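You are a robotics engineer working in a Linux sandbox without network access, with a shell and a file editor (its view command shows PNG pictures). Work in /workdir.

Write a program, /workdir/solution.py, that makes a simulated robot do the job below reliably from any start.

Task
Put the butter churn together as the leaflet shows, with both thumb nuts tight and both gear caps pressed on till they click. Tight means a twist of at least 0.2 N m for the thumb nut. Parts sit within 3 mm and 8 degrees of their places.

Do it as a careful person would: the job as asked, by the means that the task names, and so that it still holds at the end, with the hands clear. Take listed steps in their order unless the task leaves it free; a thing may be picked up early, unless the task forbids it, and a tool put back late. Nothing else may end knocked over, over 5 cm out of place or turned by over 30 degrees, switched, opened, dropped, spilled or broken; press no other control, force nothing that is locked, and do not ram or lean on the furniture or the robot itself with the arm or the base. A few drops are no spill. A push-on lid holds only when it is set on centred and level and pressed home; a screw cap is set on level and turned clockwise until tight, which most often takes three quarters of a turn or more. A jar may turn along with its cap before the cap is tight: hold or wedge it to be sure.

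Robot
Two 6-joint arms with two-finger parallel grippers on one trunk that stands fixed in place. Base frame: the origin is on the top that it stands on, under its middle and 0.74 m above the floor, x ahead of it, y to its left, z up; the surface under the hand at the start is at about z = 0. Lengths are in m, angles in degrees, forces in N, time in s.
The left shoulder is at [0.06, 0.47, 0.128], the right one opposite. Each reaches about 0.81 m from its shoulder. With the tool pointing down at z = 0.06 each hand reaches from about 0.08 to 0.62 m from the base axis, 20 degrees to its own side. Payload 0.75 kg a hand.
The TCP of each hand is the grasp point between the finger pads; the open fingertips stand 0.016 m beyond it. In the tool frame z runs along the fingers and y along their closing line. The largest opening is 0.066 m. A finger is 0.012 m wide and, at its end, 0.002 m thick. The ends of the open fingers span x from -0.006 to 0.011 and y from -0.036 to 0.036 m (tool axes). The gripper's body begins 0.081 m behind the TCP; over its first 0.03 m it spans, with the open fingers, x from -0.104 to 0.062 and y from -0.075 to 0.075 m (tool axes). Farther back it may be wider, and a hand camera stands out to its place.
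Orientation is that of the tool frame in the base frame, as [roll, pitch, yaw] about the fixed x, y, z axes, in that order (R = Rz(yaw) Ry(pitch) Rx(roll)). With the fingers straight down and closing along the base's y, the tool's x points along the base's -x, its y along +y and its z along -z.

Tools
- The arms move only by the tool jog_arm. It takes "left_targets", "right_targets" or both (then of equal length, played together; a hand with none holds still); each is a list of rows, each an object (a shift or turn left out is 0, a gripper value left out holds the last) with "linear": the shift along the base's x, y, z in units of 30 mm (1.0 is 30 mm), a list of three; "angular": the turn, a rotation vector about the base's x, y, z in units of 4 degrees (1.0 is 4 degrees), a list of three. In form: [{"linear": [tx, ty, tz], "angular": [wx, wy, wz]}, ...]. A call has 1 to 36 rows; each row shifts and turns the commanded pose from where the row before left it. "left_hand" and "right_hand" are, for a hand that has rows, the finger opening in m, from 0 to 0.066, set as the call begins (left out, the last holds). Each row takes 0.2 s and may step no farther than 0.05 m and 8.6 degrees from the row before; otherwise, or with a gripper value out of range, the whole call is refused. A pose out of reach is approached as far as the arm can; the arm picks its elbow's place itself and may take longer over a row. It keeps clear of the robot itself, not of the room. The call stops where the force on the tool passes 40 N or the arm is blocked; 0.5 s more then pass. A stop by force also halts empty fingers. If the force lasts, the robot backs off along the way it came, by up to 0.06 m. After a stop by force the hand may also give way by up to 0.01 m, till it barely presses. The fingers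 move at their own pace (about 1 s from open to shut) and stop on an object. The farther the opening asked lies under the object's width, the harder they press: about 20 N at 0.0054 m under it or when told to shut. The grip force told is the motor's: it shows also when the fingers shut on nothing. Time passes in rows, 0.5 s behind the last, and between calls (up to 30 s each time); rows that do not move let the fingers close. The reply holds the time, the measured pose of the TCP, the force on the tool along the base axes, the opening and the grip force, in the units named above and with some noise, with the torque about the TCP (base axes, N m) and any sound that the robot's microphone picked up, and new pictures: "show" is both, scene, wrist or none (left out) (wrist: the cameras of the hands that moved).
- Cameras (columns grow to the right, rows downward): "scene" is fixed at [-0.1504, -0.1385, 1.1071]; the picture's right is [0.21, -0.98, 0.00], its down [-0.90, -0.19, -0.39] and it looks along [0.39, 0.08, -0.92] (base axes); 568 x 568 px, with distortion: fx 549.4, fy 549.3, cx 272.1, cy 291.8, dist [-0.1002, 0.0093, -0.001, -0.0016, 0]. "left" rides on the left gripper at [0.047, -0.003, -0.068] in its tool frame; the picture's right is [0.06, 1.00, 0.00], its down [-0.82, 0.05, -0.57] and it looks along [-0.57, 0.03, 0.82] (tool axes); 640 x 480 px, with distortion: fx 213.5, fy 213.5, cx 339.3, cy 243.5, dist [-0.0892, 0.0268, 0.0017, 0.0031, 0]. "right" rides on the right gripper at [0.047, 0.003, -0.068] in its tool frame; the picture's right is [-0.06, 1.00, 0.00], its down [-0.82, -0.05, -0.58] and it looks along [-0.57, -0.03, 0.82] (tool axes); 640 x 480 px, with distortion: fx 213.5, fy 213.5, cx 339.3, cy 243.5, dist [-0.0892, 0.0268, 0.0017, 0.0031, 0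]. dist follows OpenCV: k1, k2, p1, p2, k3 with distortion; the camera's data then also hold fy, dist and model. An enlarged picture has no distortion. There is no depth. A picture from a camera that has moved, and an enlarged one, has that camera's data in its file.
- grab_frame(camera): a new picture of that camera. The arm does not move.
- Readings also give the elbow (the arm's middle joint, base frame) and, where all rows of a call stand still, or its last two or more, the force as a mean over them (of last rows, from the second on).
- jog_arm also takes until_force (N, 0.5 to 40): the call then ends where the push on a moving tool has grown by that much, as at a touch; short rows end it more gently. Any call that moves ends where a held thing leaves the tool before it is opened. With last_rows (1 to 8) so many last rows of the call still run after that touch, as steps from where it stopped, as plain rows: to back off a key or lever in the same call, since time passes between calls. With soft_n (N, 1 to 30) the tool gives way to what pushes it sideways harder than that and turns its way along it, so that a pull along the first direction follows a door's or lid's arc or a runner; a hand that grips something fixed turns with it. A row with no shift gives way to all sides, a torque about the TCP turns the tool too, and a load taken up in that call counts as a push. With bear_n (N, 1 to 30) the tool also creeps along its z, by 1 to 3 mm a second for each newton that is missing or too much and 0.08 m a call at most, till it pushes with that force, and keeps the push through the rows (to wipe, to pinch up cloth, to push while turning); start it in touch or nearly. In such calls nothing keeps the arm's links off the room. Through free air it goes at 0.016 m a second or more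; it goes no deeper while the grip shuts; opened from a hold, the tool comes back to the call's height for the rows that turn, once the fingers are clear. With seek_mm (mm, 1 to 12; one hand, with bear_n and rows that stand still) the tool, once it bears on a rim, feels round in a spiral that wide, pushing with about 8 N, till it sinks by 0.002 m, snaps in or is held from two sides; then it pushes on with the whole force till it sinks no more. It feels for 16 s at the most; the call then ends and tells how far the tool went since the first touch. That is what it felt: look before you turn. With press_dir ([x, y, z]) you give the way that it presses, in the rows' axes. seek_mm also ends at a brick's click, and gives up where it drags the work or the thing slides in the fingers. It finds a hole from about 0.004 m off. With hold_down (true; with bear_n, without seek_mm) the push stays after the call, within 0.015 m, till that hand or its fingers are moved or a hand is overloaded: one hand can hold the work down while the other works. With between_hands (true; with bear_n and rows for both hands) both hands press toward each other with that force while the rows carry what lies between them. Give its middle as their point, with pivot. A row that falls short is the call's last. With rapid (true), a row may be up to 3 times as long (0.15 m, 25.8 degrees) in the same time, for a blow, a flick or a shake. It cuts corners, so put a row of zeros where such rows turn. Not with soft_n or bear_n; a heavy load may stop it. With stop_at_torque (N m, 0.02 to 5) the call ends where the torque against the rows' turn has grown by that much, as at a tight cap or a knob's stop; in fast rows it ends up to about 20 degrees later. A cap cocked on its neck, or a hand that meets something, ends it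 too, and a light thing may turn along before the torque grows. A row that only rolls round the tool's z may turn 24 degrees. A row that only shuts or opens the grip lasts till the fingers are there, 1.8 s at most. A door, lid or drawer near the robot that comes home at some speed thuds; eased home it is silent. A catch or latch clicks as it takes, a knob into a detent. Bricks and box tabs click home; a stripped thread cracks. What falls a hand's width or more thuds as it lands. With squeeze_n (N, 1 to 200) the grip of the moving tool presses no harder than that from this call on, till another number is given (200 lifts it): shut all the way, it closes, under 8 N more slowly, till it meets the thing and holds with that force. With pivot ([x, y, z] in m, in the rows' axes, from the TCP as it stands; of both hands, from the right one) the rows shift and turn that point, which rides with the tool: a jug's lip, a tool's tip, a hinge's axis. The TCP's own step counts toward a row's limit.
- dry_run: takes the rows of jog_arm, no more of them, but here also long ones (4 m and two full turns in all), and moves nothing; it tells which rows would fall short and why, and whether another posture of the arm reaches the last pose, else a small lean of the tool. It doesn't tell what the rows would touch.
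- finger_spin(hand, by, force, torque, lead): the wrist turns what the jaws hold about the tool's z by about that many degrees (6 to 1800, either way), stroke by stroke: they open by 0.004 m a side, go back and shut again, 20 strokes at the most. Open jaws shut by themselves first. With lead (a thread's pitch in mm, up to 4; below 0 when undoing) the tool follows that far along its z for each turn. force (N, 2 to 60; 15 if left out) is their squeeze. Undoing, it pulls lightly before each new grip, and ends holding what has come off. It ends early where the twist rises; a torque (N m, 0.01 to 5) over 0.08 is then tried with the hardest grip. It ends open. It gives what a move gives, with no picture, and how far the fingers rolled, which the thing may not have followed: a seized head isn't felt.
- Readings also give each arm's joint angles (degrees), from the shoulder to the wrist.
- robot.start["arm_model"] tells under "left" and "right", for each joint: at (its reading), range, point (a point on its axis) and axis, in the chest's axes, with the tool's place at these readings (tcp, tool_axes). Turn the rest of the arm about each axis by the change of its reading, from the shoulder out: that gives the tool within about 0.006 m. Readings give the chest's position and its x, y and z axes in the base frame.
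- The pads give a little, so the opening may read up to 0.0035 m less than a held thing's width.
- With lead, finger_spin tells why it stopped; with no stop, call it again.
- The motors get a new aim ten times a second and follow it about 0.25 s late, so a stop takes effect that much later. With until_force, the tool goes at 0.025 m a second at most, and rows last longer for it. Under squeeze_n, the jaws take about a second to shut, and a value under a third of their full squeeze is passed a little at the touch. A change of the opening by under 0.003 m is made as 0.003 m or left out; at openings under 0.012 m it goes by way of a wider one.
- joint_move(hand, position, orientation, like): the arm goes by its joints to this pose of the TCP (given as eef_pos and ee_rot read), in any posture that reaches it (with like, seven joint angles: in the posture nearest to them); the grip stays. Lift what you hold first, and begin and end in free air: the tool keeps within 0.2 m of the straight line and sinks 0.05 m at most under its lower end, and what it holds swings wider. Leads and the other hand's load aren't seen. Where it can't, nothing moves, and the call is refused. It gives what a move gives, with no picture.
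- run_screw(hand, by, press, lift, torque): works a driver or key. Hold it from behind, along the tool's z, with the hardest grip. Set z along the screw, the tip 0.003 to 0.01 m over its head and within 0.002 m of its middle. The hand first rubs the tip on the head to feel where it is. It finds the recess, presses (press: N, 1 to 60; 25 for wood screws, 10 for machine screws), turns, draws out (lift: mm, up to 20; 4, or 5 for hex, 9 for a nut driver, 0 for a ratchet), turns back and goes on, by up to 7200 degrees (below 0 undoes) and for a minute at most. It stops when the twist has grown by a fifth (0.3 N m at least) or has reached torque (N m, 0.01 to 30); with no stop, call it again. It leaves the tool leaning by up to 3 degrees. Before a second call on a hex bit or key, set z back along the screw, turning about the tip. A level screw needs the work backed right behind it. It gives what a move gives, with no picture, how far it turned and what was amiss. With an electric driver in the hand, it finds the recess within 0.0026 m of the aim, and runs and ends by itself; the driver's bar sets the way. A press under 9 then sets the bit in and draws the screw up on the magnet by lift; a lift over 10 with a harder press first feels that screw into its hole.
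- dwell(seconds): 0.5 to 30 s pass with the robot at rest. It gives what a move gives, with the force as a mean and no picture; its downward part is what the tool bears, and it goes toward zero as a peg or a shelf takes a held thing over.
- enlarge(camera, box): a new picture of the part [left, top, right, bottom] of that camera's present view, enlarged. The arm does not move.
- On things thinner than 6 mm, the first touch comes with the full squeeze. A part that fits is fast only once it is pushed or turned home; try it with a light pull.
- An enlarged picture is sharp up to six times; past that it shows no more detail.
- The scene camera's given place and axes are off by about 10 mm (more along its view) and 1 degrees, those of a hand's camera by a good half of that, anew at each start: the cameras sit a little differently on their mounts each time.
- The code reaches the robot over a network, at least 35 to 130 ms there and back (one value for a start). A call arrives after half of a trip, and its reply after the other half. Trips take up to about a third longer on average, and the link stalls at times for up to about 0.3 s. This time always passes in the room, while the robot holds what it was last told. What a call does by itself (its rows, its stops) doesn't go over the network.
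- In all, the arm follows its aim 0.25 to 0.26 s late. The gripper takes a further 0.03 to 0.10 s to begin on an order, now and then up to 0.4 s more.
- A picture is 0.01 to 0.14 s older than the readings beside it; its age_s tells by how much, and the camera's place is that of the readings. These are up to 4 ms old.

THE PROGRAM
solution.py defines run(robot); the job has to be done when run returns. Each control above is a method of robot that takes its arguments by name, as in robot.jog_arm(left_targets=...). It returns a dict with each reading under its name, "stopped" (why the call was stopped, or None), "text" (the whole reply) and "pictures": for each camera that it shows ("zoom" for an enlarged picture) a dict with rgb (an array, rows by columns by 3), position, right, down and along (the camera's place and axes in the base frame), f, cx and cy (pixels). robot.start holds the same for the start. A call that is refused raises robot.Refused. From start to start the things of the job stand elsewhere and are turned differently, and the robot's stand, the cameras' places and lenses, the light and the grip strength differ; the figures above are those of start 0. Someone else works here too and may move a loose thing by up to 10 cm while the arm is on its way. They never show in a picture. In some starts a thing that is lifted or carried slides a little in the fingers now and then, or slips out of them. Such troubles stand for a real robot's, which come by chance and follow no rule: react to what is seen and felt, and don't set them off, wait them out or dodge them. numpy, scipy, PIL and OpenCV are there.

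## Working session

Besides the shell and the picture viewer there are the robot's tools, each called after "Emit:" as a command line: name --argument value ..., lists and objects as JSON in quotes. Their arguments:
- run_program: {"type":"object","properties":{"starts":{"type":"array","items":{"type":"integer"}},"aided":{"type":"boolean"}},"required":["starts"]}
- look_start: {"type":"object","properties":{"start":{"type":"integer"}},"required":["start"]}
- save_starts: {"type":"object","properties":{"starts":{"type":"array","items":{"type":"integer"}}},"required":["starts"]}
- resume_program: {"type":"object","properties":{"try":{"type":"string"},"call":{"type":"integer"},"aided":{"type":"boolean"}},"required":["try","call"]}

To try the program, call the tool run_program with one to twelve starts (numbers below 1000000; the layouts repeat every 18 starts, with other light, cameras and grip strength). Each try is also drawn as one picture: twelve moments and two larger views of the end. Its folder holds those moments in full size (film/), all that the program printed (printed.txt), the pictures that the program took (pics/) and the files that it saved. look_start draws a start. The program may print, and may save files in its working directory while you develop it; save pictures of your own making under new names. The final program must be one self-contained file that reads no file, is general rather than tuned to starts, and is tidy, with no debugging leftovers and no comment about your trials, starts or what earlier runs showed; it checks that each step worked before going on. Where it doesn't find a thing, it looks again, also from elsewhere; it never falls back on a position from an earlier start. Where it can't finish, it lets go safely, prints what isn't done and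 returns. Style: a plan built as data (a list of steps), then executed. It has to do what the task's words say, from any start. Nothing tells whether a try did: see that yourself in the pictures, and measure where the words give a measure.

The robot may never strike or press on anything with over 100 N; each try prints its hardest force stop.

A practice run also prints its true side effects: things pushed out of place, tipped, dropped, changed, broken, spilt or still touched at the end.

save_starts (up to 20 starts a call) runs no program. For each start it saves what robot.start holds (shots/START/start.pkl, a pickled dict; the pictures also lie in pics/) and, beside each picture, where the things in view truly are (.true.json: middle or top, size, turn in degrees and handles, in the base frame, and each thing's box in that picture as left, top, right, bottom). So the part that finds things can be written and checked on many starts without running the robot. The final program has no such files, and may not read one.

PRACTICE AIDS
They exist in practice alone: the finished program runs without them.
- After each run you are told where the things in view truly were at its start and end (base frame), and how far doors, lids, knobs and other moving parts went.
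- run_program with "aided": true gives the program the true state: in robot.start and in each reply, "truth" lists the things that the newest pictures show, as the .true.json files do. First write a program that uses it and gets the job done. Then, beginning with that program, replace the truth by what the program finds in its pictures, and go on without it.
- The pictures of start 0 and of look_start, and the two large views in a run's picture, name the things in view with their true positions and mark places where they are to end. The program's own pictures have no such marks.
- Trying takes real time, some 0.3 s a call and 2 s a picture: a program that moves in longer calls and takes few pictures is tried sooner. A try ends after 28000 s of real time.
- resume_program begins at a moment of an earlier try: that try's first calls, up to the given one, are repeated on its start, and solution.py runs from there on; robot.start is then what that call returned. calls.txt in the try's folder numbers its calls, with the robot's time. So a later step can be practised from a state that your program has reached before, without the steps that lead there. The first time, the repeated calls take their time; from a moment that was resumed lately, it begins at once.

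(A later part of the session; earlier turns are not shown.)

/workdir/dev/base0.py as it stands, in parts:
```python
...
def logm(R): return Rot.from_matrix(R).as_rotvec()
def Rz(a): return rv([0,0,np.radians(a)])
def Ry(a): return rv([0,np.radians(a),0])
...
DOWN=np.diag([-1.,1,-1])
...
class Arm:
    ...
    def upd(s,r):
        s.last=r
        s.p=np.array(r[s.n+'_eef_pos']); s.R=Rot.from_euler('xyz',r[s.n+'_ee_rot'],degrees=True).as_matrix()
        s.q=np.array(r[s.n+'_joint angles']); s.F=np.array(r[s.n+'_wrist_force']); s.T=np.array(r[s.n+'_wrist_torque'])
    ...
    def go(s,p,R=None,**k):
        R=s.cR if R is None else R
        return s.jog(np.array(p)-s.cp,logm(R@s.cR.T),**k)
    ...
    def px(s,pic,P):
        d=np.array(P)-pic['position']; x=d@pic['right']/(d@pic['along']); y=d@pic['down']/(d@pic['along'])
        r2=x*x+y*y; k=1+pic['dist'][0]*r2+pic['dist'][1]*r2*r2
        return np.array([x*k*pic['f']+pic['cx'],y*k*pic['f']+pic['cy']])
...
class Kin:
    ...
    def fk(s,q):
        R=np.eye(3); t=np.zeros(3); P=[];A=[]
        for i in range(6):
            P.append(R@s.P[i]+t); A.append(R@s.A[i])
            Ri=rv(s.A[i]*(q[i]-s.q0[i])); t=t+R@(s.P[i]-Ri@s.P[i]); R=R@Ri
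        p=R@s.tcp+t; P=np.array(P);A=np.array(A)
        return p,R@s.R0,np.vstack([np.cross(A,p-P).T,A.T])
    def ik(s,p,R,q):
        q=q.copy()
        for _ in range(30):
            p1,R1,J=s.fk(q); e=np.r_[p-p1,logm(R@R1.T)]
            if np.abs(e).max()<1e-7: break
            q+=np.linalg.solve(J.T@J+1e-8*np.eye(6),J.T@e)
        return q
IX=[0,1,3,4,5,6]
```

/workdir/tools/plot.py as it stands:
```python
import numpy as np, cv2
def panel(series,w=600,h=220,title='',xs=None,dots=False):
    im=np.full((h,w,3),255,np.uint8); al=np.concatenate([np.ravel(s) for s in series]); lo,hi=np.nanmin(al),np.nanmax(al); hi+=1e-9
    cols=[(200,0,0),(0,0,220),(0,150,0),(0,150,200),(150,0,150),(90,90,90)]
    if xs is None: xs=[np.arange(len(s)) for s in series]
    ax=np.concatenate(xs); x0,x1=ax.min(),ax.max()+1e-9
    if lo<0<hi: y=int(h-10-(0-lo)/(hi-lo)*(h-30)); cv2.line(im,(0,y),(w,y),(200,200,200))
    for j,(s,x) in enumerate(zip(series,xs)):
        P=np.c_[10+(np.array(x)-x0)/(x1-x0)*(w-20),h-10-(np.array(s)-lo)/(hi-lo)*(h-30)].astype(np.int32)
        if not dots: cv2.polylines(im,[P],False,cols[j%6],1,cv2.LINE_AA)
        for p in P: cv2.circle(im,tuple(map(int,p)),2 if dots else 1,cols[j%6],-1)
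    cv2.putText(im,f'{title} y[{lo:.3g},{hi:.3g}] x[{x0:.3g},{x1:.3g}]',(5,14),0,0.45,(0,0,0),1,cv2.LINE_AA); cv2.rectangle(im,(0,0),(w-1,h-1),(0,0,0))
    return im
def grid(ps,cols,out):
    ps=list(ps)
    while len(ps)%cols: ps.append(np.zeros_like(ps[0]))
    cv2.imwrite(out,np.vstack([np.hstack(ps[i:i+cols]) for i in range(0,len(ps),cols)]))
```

Emit:
run_program --starts '[0,3]'

```text
start 0: the program ran to its end; ended at 94 s after 112 calls; force stops 0; side effects: none; picture: runs/005_start0/film.png
truly, at the start (base frame, m): churn stand middle [0.27, 0.002, 0.072], turned -81.0 degrees; dasher shaft middle [0.363, 0.37, 0.081], turned -90.0 degrees; churn paddle middle [0.228, 0.348, 0.023], turned -90.0 degrees; churn paddle middle [0.243, 0.194, 0.023], turned -140.0 degrees; paddle spacer middle [0.148, 0.175, 0.007], turned 23.0 degrees; churn lid middle [0.373, -0.265, 0.031], turned -90.0 degrees; shaft bushing middle [0.149, 0.253, 0.008], turned -172.0 degrees; small gear middle [0.287, -0.478, 0.006], turned -156.0 degrees; crank wheel middle [0.126, -0.208, 0.029], turned 130.0 degrees; gear cap middle [0.405, 0.142, 0.007], turned -63.0 degrees; thumb nut middle [0.107, -0.344, 0.007], turned 23.0 degrees; gear cap middle [0.395, 0.432, 0.007], turned 152.0 degrees; thumb nut middle [0.232, -0.181, 0.019], turned -153.0 degrees; dasher board middle [0.288, 0.285, 0.018], turned -90.0 degrees; churn leaflet middle [0.558, 0.012, 0.133], turned -90.0 degrees; lid board middle [0.308, -0.265, 0.006], turned -90.0 degrees
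truly, at the end (base frame, m): churn stand middle [0.27, 0.002, 0.072], turned -81.0 degrees; dasher shaft middle [0.363, 0.37, 0.081], turned -90.0 degrees; churn paddle middle [0.228, 0.348, 0.023], turned -90.0 degrees; churn paddle middle [0.243, 0.194, 0.023], turned -140.0 degrees; paddle spacer middle [0.148, 0.175, 0.007], turned 23.0 degrees; churn lid middle [0.373, -0.265, 0.031], turned -90.0 degrees; shaft bushing middle [0.149, 0.253, 0.008], turned -172.0 degrees; small gear middle [0.287, -0.478, 0.006], turned -156.0 degrees; crank wheel middle [0.126, -0.208, 0.029], turned 130.0 degrees; gear cap middle [0.405, 0.142, 0.007], turned -63.0 degrees; thumb nut middle [0.107, -0.344, 0.007], turned 23.0 degrees; gear cap middle [0.395, 0.432, 0.007], turned 152.0 degrees; thumb nut middle [0.232, -0.181, 0.019], turned -153.0 degrees; dasher board middle [0.288, 0.285, 0.018], turned -90.0 degrees; lid board middle [0.308, -0.265, 0.006], turned -90.0 degrees; churn leaflet middle [0.558, 0.012, 0.133], turned -90.0 degrees

start 3: the program ran to its end; ended at 94 s after 112 calls; force stops 0; side effects: none; picture: runs/005_start3/film.png
truly, at the start (base frame, m): churn stand middle [0.332, -0.002, 0.072], turned -94.0 degrees; dasher shaft middle [0.407, 0.367, 0.081], turned -93.0 degrees; churn paddle middle [0.271, 0.351, 0.023], turned -93.0 degrees; churn paddle middle [0.197, 0.21, 0.022], turned 96.0 degrees; paddle spacer middle [0.321, 0.241, 0.019], turned 100.0 degrees; churn lid middle [0.425, -0.364, 0.031], turned 111.0 degrees; shaft bushing middle [0.364, 0.194, 0.02], turned -93.0 degrees; small gear middle [0.252, -0.287, 0.018], turned 141.0 degrees; crank wheel middle [0.147, -0.244, 0.029], turned -115.0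 degrees; gear cap middle [0.459, 0.338, 0.007], turned 91.0 degrees; thumb nut middle [0.256, -0.221, 0.019], turned -105.0 degrees; gear cap middle [0.376, 0.459, 0.008], turned 171.0 degrees; thumb nut middle [0.301, -0.431, 0.01], turned -166.0 degrees; dasher board middle [0.328, 0.285, 0.018], turned -93.0 degrees; churn leaflet middle [0.605, 0.016, 0.133], turned -88.0 degrees; lid board middle [0.333, -0.286, 0.006], turned -84.0 degrees
truly, at the end (base frame, m): churn stand middle [0.332, -0.002, 0.072], turned -94.0 degrees; dasher shaft middle [0.407, 0.367, 0.081], turned -93.0 degrees; churn paddle middle [0.271, 0.351, 0.023], turned -93.0 degrees; churn paddle middle [0.197, 0.21, 0.022], turned 96.0 degrees; paddle spacer middle [0.321, 0.241, 0.019], turned 100.0 degrees; churn lid middle [0.425, -0.364, 0.031], turned 111.0 degrees; shaft bushing middle [0.364, 0.194, 0.02], turned -93.0 degrees; small gear middle [0.252, -0.287, 0.018], turned 141.0 degrees; crank wheel middle [0.147, -0.244, 0.029], turned -115.0 degrees; gear cap middle [0.459, 0.338, 0.007], turned 91.0 degrees; thumb nut middle [0.256, -0.221, 0.019], turned -105.0 degrees; gear cap middle [0.376, 0.459, 0.008], turned 171.0 degrees; thumb nut middle [0.301, -0.431, 0.01], turned -166.0 degrees; dasher board middle [0.328, 0.285, 0.018], turned -93.0 degrees; lid board middle [0.333, -0.286, 0.006], turned -84.0 degrees; churn leaflet middle [0.605, 0.016, 0.133], turned -88.0 degrees
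```

```bash
cd /workdir; cat > /tmp/p.py <<'E'
import sys; sys.path.insert(0,'tools')
from plot import *
ps=[]
for j in range(6):
    for run,a in (('005_start0',0),('005_start0',1),('005_start3',1)):
        L=np.load(f'runs/{run}/log.npy')[:,a]; c=np.degrees(L[:,j]); q=np.degrees(L[:,6+j]); tau=L[:,12+j]
        k=np.polyfit(np.radians(c-q),tau,1)
        ps.append(panel([c-c.mean(),q-c.mean(),(c-q)],title=f'j{j} a{a} k={k[0]:.0f} b={k[1]:.2f} sd={np.std(tau-np.polyval(k,np.radians(c-q))):.3f}',h=190))
grid(ps,3,'/tmp/p.png')
E
python3 /tmp/p.py
```

```text
(no output)
```

View /tmp/p.png

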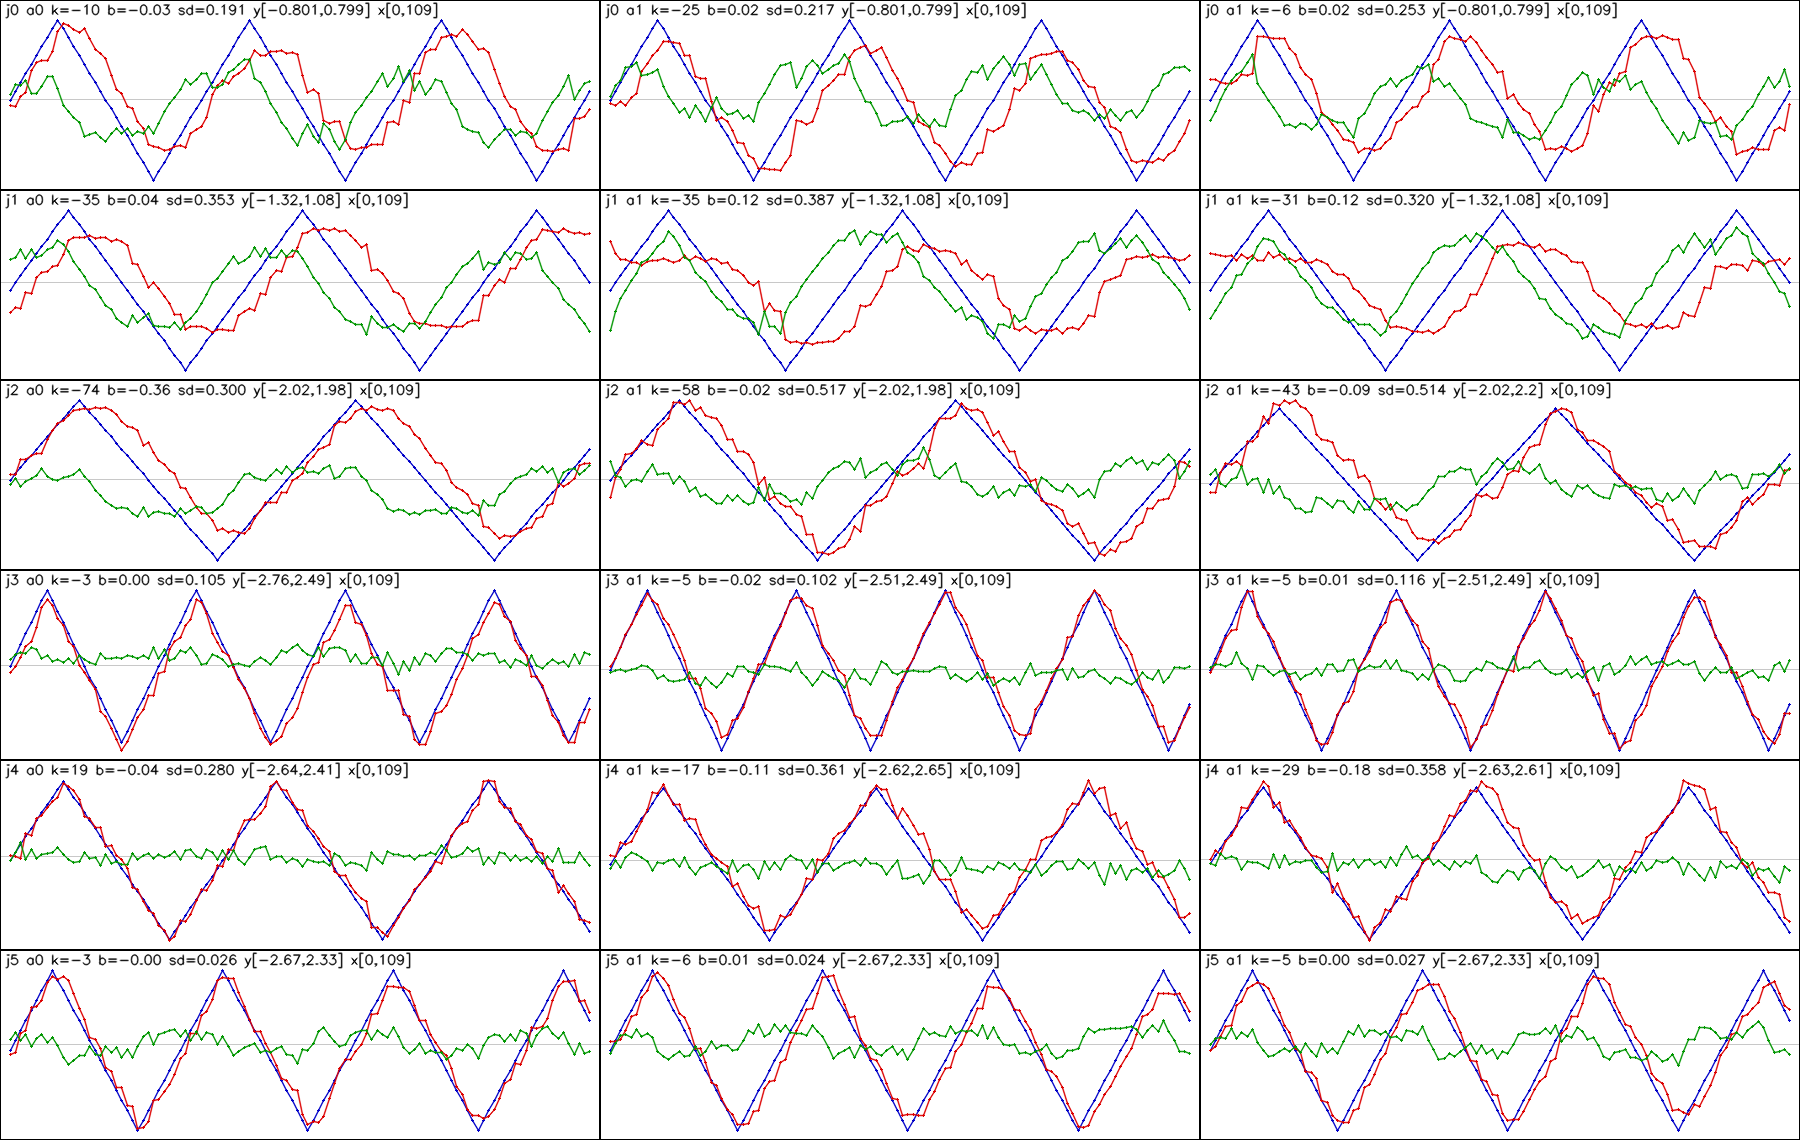

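```bash
cd /workdir; cp dev/base0.py solution.py; cat >> solution.py <<'E'
def run(robot):
    A=[Arm(robot,'left'),Arm(robot,'right')]; K=[Kin(robot.start,a.n) for a in A]
    A[0].go([0.33,0.2,0.17],DOWN)
    A[1].go([0.32,-0.1,0.22],DOWN,still=3)
    for a in A: a.upd(A[1].last)
    c0=[k.ik(a.cp,a.cR,np.radians(a.q[IX])) for a,k in zip(A,K)]
    seq=[np.zeros(6)]*8
    def tri(j,st,n):
        for i in list(range(1,n+1))+list(range(n-1,-n-1,-1))+list(range(-n+1,1)):
            d=np.zeros(6); d[j]=st*i; seq.append(np.radians(d))
    tri(4,0.1,6); tri(3,0.1,6); tri(1,0.25,6); tri(0,0.1,7)
    log=[]
    for d in seq:
        arg={}; cs=[]
        for a,k,c in zip(A,K,c0):
            cq=c+d; p,R,J=k.fk(cq); cs.append(cq)
            arg[a.n+'_targets']=[{"linear":list((p-a.cp)/0.03),"angular":list(np.degrees(logm(R@a.cR.T))/4)}]
            a.cp,a.cR=p,R
        r=robot.jog_arm(**arg)
        row=[]
        for a,k,cq in zip(A,K,cs):
            a.upd(r); q=k.ik(a.p,a.R,cq); J=k.fk(q)[2]
            row.append(np.r_[cq,q,J.T@np.r_[a.F,a.T],np.radians(a.q[IX]),a.cp,a.p])
        log.append(row)
    np.save('log.npy',np.array(log))
E
cat > /tmp/p.py <<'E'
import sys,glob; sys.path.insert(0,'tools')
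from plot import *
ps=[]; f=sorted(glob.glob('runs/*/log.npy'))[-1]
for j in range(6):
    for a in (0,1):
        L=np.load(f)[:,a]; c=np.degrees(L[:,j]); q=np.degrees(L[:,6+j]); q2=np.degrees(L[:,18+j])
        ps.append(panel([c-c[0],q-c[0],q2-c[0]],title=f'j{j} a{a}',h=130,w=800))
for j in range(3):
    for a in (0,1):
        L=np.load(f)[:,a]*1e3; ps.append(panel([L[:,24+j]-L[0,24+j],L[:,27+j]-L[0,24+j]],title=f'xyz{j} a{a}',h=130,w=800))
grid(ps,2,'/tmp/p.png')
E
```

```text
(no output)
```

Emit:
run_program --starts '[0]'

```text
start 0: the program ran to its end; ended at 91 s after 110 calls; force stops 0; side effects: none; picture: runs/006_start0/film.png
truly, at the start (base frame, m): churn stand middle [0.27, 0.002, 0.072], turned -81.0 degrees; dasher shaft middle [0.363, 0.37, 0.081], turned -90.0 degrees; churn paddle middle [0.228, 0.348, 0.023], turned -90.0 degrees; churn paddle middle [0.243, 0.194, 0.023], turned -140.0 degrees; paddle spacer middle [0.148, 0.175, 0.007], turned 23.0 degrees; churn lid middle [0.373, -0.265, 0.031], turned -90.0 degrees; shaft bushing middle [0.149, 0.253, 0.008], turned -172.0 degrees; small gear middle [0.287, -0.478, 0.006], turned -156.0 degrees; crank wheel middle [0.126, -0.208, 0.029], turned 130.0 degrees; gear cap middle [0.405, 0.142, 0.007], turned -63.0 degrees; thumb nut middle [0.107, -0.344, 0.007], turned 23.0 degrees; gear cap middle [0.395, 0.432, 0.007], turned 152.0 degrees; thumb nut middle [0.232, -0.181, 0.019], turned -153.0 degrees; dasher board middle [0.288, 0.285, 0.018], turned -90.0 degrees; churn leaflet middle [0.558, 0.012, 0.133], turned -90.0 degrees; lid board middle [0.308, -0.265, 0.006], turned -90.0 degrees
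truly, at the end (base frame, m): churn stand middle [0.27, 0.002, 0.072], turned -81.0 degrees; dasher shaft middle [0.363, 0.37, 0.081], turned -90.0 degrees; churn paddle middle [0.228, 0.348, 0.023], turned -90.0 degrees; churn paddle middle [0.243, 0.194, 0.023], turned -140.0 degrees; paddle spacer middle [0.148, 0.175, 0.007], turned 23.0 degrees; churn lid middle [0.373, -0.265, 0.031], turned -90.0 degrees; shaft bushing middle [0.149, 0.253, 0.008], turned -172.0 degrees; small gear middle [0.287, -0.478, 0.006], turned -156.0 degrees; crank wheel middle [0.126, -0.208, 0.029], turned 130.0 degrees; gear cap middle [0.405, 0.142, 0.007], turned -63.0 degrees; thumb nut middle [0.107, -0.344, 0.007], turned 23.0 degrees; gear cap middle [0.395, 0.432, 0.007], turned 152.0 degrees; thumb nut middle [0.232, -0.181, 0.019], turned -153.0 degrees; dasher board middle [0.288, 0.285, 0.018], turned -90.0 degrees; lid board middle [0.308, -0.265, 0.006], turned -90.0 degrees; churn leaflet middle [0.558, 0.012, 0.133], turned -90.0 degrees
```

```bash
cd /workdir; python3 /tmp/p.py
```

```text
(no output)
```

View /tmp/p.png

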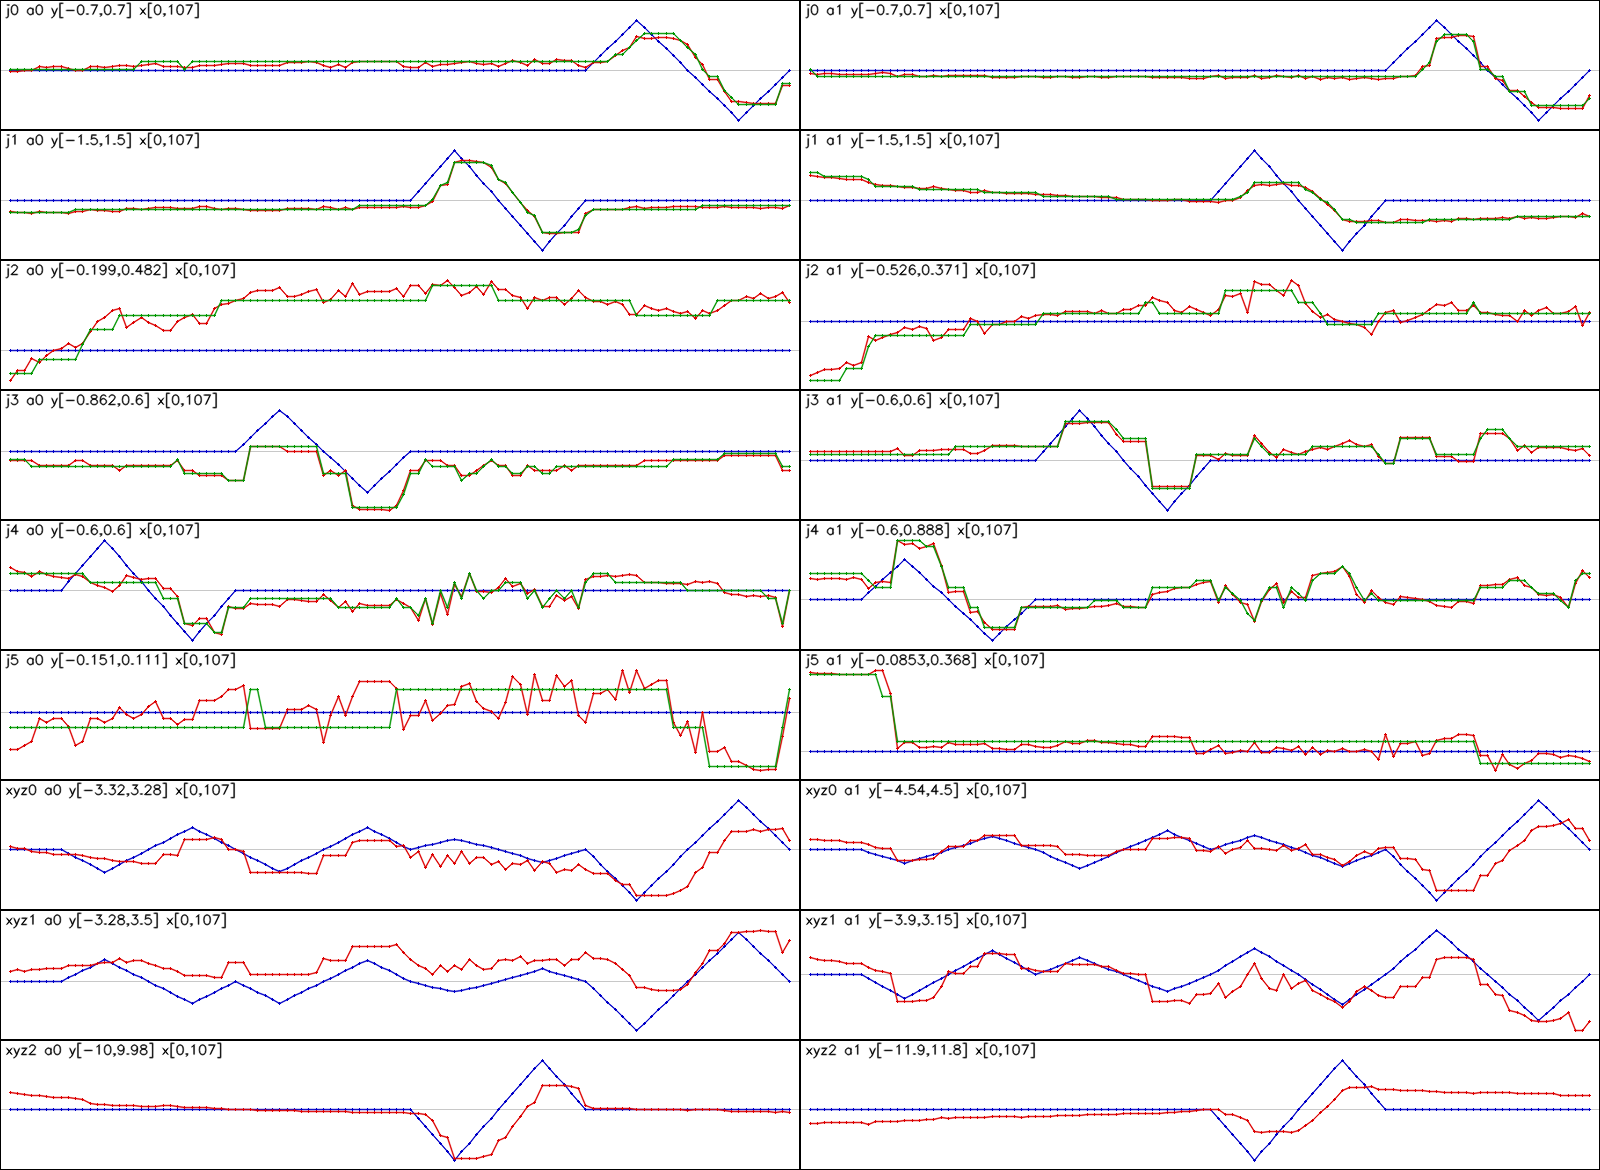

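```bash
cd /workdir
cp dev/base0.py solution.py; cat >> solution.py <<'E'
def run(robot):
    L=Arm(robot,'left'); R=Arm(robot,'right'); out=[]
    def look(A,p,targets,yaw=0,pitch=0):
        r=A.go(p,Rz(yaw)@Ry(pitch)@DOWN,still=3,show='wrist'); pic=r['pictures'][A.n]
        out.append(dict(tag='raw',pic=pic,hand=A.n,p=A.p,R=A.R,q=A.q))
        for tag,P,z in targets:
            u,v=A.px(pic,P); w=320/z; h=240/z
            u=np.clip(u,w,640-w); v=np.clip(v,h,480-h)
            zz=robot.enlarge(camera=A.n,box=[int(u-w),int(v-h),int(u+w),int(v+h)])['pictures']['zoom']
            out.append(dict(tag=tag,pic=zz,hand=A.n,p=A.p,R=A.R,q=A.q))
    sp=('spacer',[0.34,0.283,0.019],6); bu=('bushing',[0.369,0.193,0.02],6); cap=('cap',[0.429,0.148,0.019],6); cap2=('capside',[0.472,0.355,0.008],6)
    pad=('paddle',[0.255,0.298,0.023],2.5); hub=('paddle',[0.255,0.298,0.03],6)
    sh=('shaft',[0.388,0.329,0.081],2.5); tip=('shaft',[0.388,0.329,0.13],6); foot=('shaft',[0.388,0.329,0.03],6)
    L.go([0.22,0.2,0.22],DOWN)
    look(L,[0.22,0.283,0.09],[sp,pad,sh,tip,foot,cap2])
    look(L,[0.29,0.29,0.10],[pad,hub,sp,tip])
    look(L,[0.27,0.19,0.075],[bu,cap])
    look(L,[0.40,0.19,0.075],[bu,cap])
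    look(L,[0.38,0.24,0.10],[sp])
    L.go([0.38,0.24,0.22]); L.go([0.46,0.47,0.22],Rz(-70)@DOWN)
    look(L,[0.46,0.47,0.07],[cap2,tip],yaw=-70)
    L.go([0.46,0.47,0.22]); L.go([0.3,0.4,0.25],DOWN)
    st=('stand',[0.325,-0.052,0.06],1.5); be=('stand',[0.325,-0.052,0.03],6); p1=('stand',[0.311,0.027,0.13],6); p2=('stand',[0.339,-0.131,0.13],6)
    look(R,[0.36,-0.052,0.24],[st,be])
    look(R,[0.26,-0.052,0.21],[st,p1,p2])
    look(R,[0.18,-0.10,0.13],[st,be,p1,p2],pitch=-25,yaw=20)
    lid=('lid',[0.423,-0.315,0.02],1.7); ax=('lid',[0.478,-0.315,0.035],6); kn=('lid',[0.385,-0.315,0.03],5); ear=('lid',[0.423,-0.395,0.018],6)
    wh=('wheel',[0.242,-0.251,0.025],3); nut=('nut',[0.166,-0.151,0.007],6); nut2=('nut',[0.207,-0.435,0.01],6); ge=('gear',[0.234,-0.5,0.006],6)
    look(R,[0.20,-0.16,0.10],[nut,wh])
    look(R,[0.28,-0.27,0.11],[wh,lid,ax])
    look(R,[0.33,-0.33,0.08],[lid,ax,kn,ear])
    look(R,[0.44,-0.315,0.12],[lid,ear])
    look(R,[0.27,-0.48,0.06],[ge,nut2])
    look(R,[0.24,-0.36,0.10],[ge,nut2],yaw=-90)
    look(R,[0.24,-0.38,0.08],[wh],yaw=90)
    pickle.dump(out,open('geo.pkl','wb'))
E
```

```text
(no output)
```

Emit:
run_program --starts '[2]'

```text
start 2: the program ran to its end; ended at 54 s after 63 calls; force stops 0; side effects: none; picture: runs/007_start2/film.png
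truly, at the start (base frame, m): churn stand middle [0.325, -0.052, 0.072], turned -80.0 degrees; dasher shaft middle [0.388, 0.329, 0.081], turned -86.0 degrees; churn paddle middle [0.255, 0.298, 0.023], turned -86.0 degrees; churn paddle middle [0.223, 0.167, 0.023], turned 169.0 degrees; paddle spacer middle [0.34, 0.283, 0.019], turned -43.0 degrees; churn lid middle [0.423, -0.315, 0.031], turned -90.0 degrees; shaft bushing middle [0.369, 0.193, 0.02], turned 130.0 degrees; small gear middle [0.234, -0.5, 0.006], turned -171.0 degrees; crank wheel middle [0.242, -0.251, 0.035], turned -112.0 degrees; gear cap middle [0.429, 0.148, 0.019], turned 97.0 degrees; thumb nut middle [0.166, -0.151, 0.007], turned 124.0 degrees; gear cap middle [0.472, 0.355, 0.008], turned -92.0 degrees; thumb nut middle [0.207, -0.435, 0.01], turned -135.0 degrees; dasher board middle [0.319, 0.24, 0.018], turned -86.0 degrees; lid board middle [0.358, -0.315, 0.006], turned -90.0 degrees; churn leaflet middle [0.626, -0.017, 0.133], turned -91.0 degrees
truly, at the end (base frame, m): churn stand middle [0.325, -0.052, 0.072], turned -80.0 degrees; dasher shaft middle [0.388, 0.329, 0.081], turned -86.0 degrees; churn paddle middle [0.255, 0.298, 0.023], turned -86.0 degrees; churn paddle middle [0.223, 0.167, 0.023], turned 169.0 degrees; paddle spacer middle [0.34, 0.283, 0.019], turned -43.0 degrees; churn lid middle [0.423, -0.315, 0.031], turned -90.0 degrees; shaft bushing middle [0.369, 0.193, 0.02], turned 130.0 degrees; small gear middle [0.234, -0.5, 0.006], turned -171.0 degrees; crank wheel middle [0.242, -0.251, 0.035], turned -112.0 degrees; gear cap middle [0.429, 0.148, 0.019], turned 97.0 degrees; thumb nut middle [0.166, -0.151, 0.007], turned 124.0 degrees; gear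 cap middle [0.472, 0.355, 0.008], turned -92.0 degrees; thumb nut middle [0.207, -0.435, 0.01], turned -135.0 degrees; lid board middle [0.358, -0.315, 0.006], turned -90.0 degrees; dasher board middle [0.319, 0.24, 0.018], turned -86.0 degrees; blue t-shirt middle [0.338, -0.666, 0.028], its own corners (two of the hem, then the upper outer ends) [[0.275, -0.648, 0.002], [0.304, -0.735, 0.002], [0.334, -0.762, 0.001], [0.294, -0.584, 0.001]], the middle of its top edge [0.438, -0.687, 0.002], 20% lying open
```

```bash
cd /workdir; cat > /tmp/p.py <<'E'
import sys,glob,pickle,cv2; sys.path.insert(0,'tools')
from plot import *
D=pickle.load(open(sorted(glob.glob('runs/*/geo.pkl'))[-1],'rb'))
ims=[]
for i,d in enumerate(D):
    if d['tag']=='raw': continue
    im=cv2.resize(d['pic']['rgb'][...,::-1].copy(),(320,240),interpolation=cv2.INTER_AREA); cv2.putText(im,f"{i} {d['tag']}",(3,14),0,0.5,(255,255,255),1); ims.append(im)
grid(ims,6,'/tmp/p.png')
E
python3 /tmp/p.py
```

```text
(no output)
```

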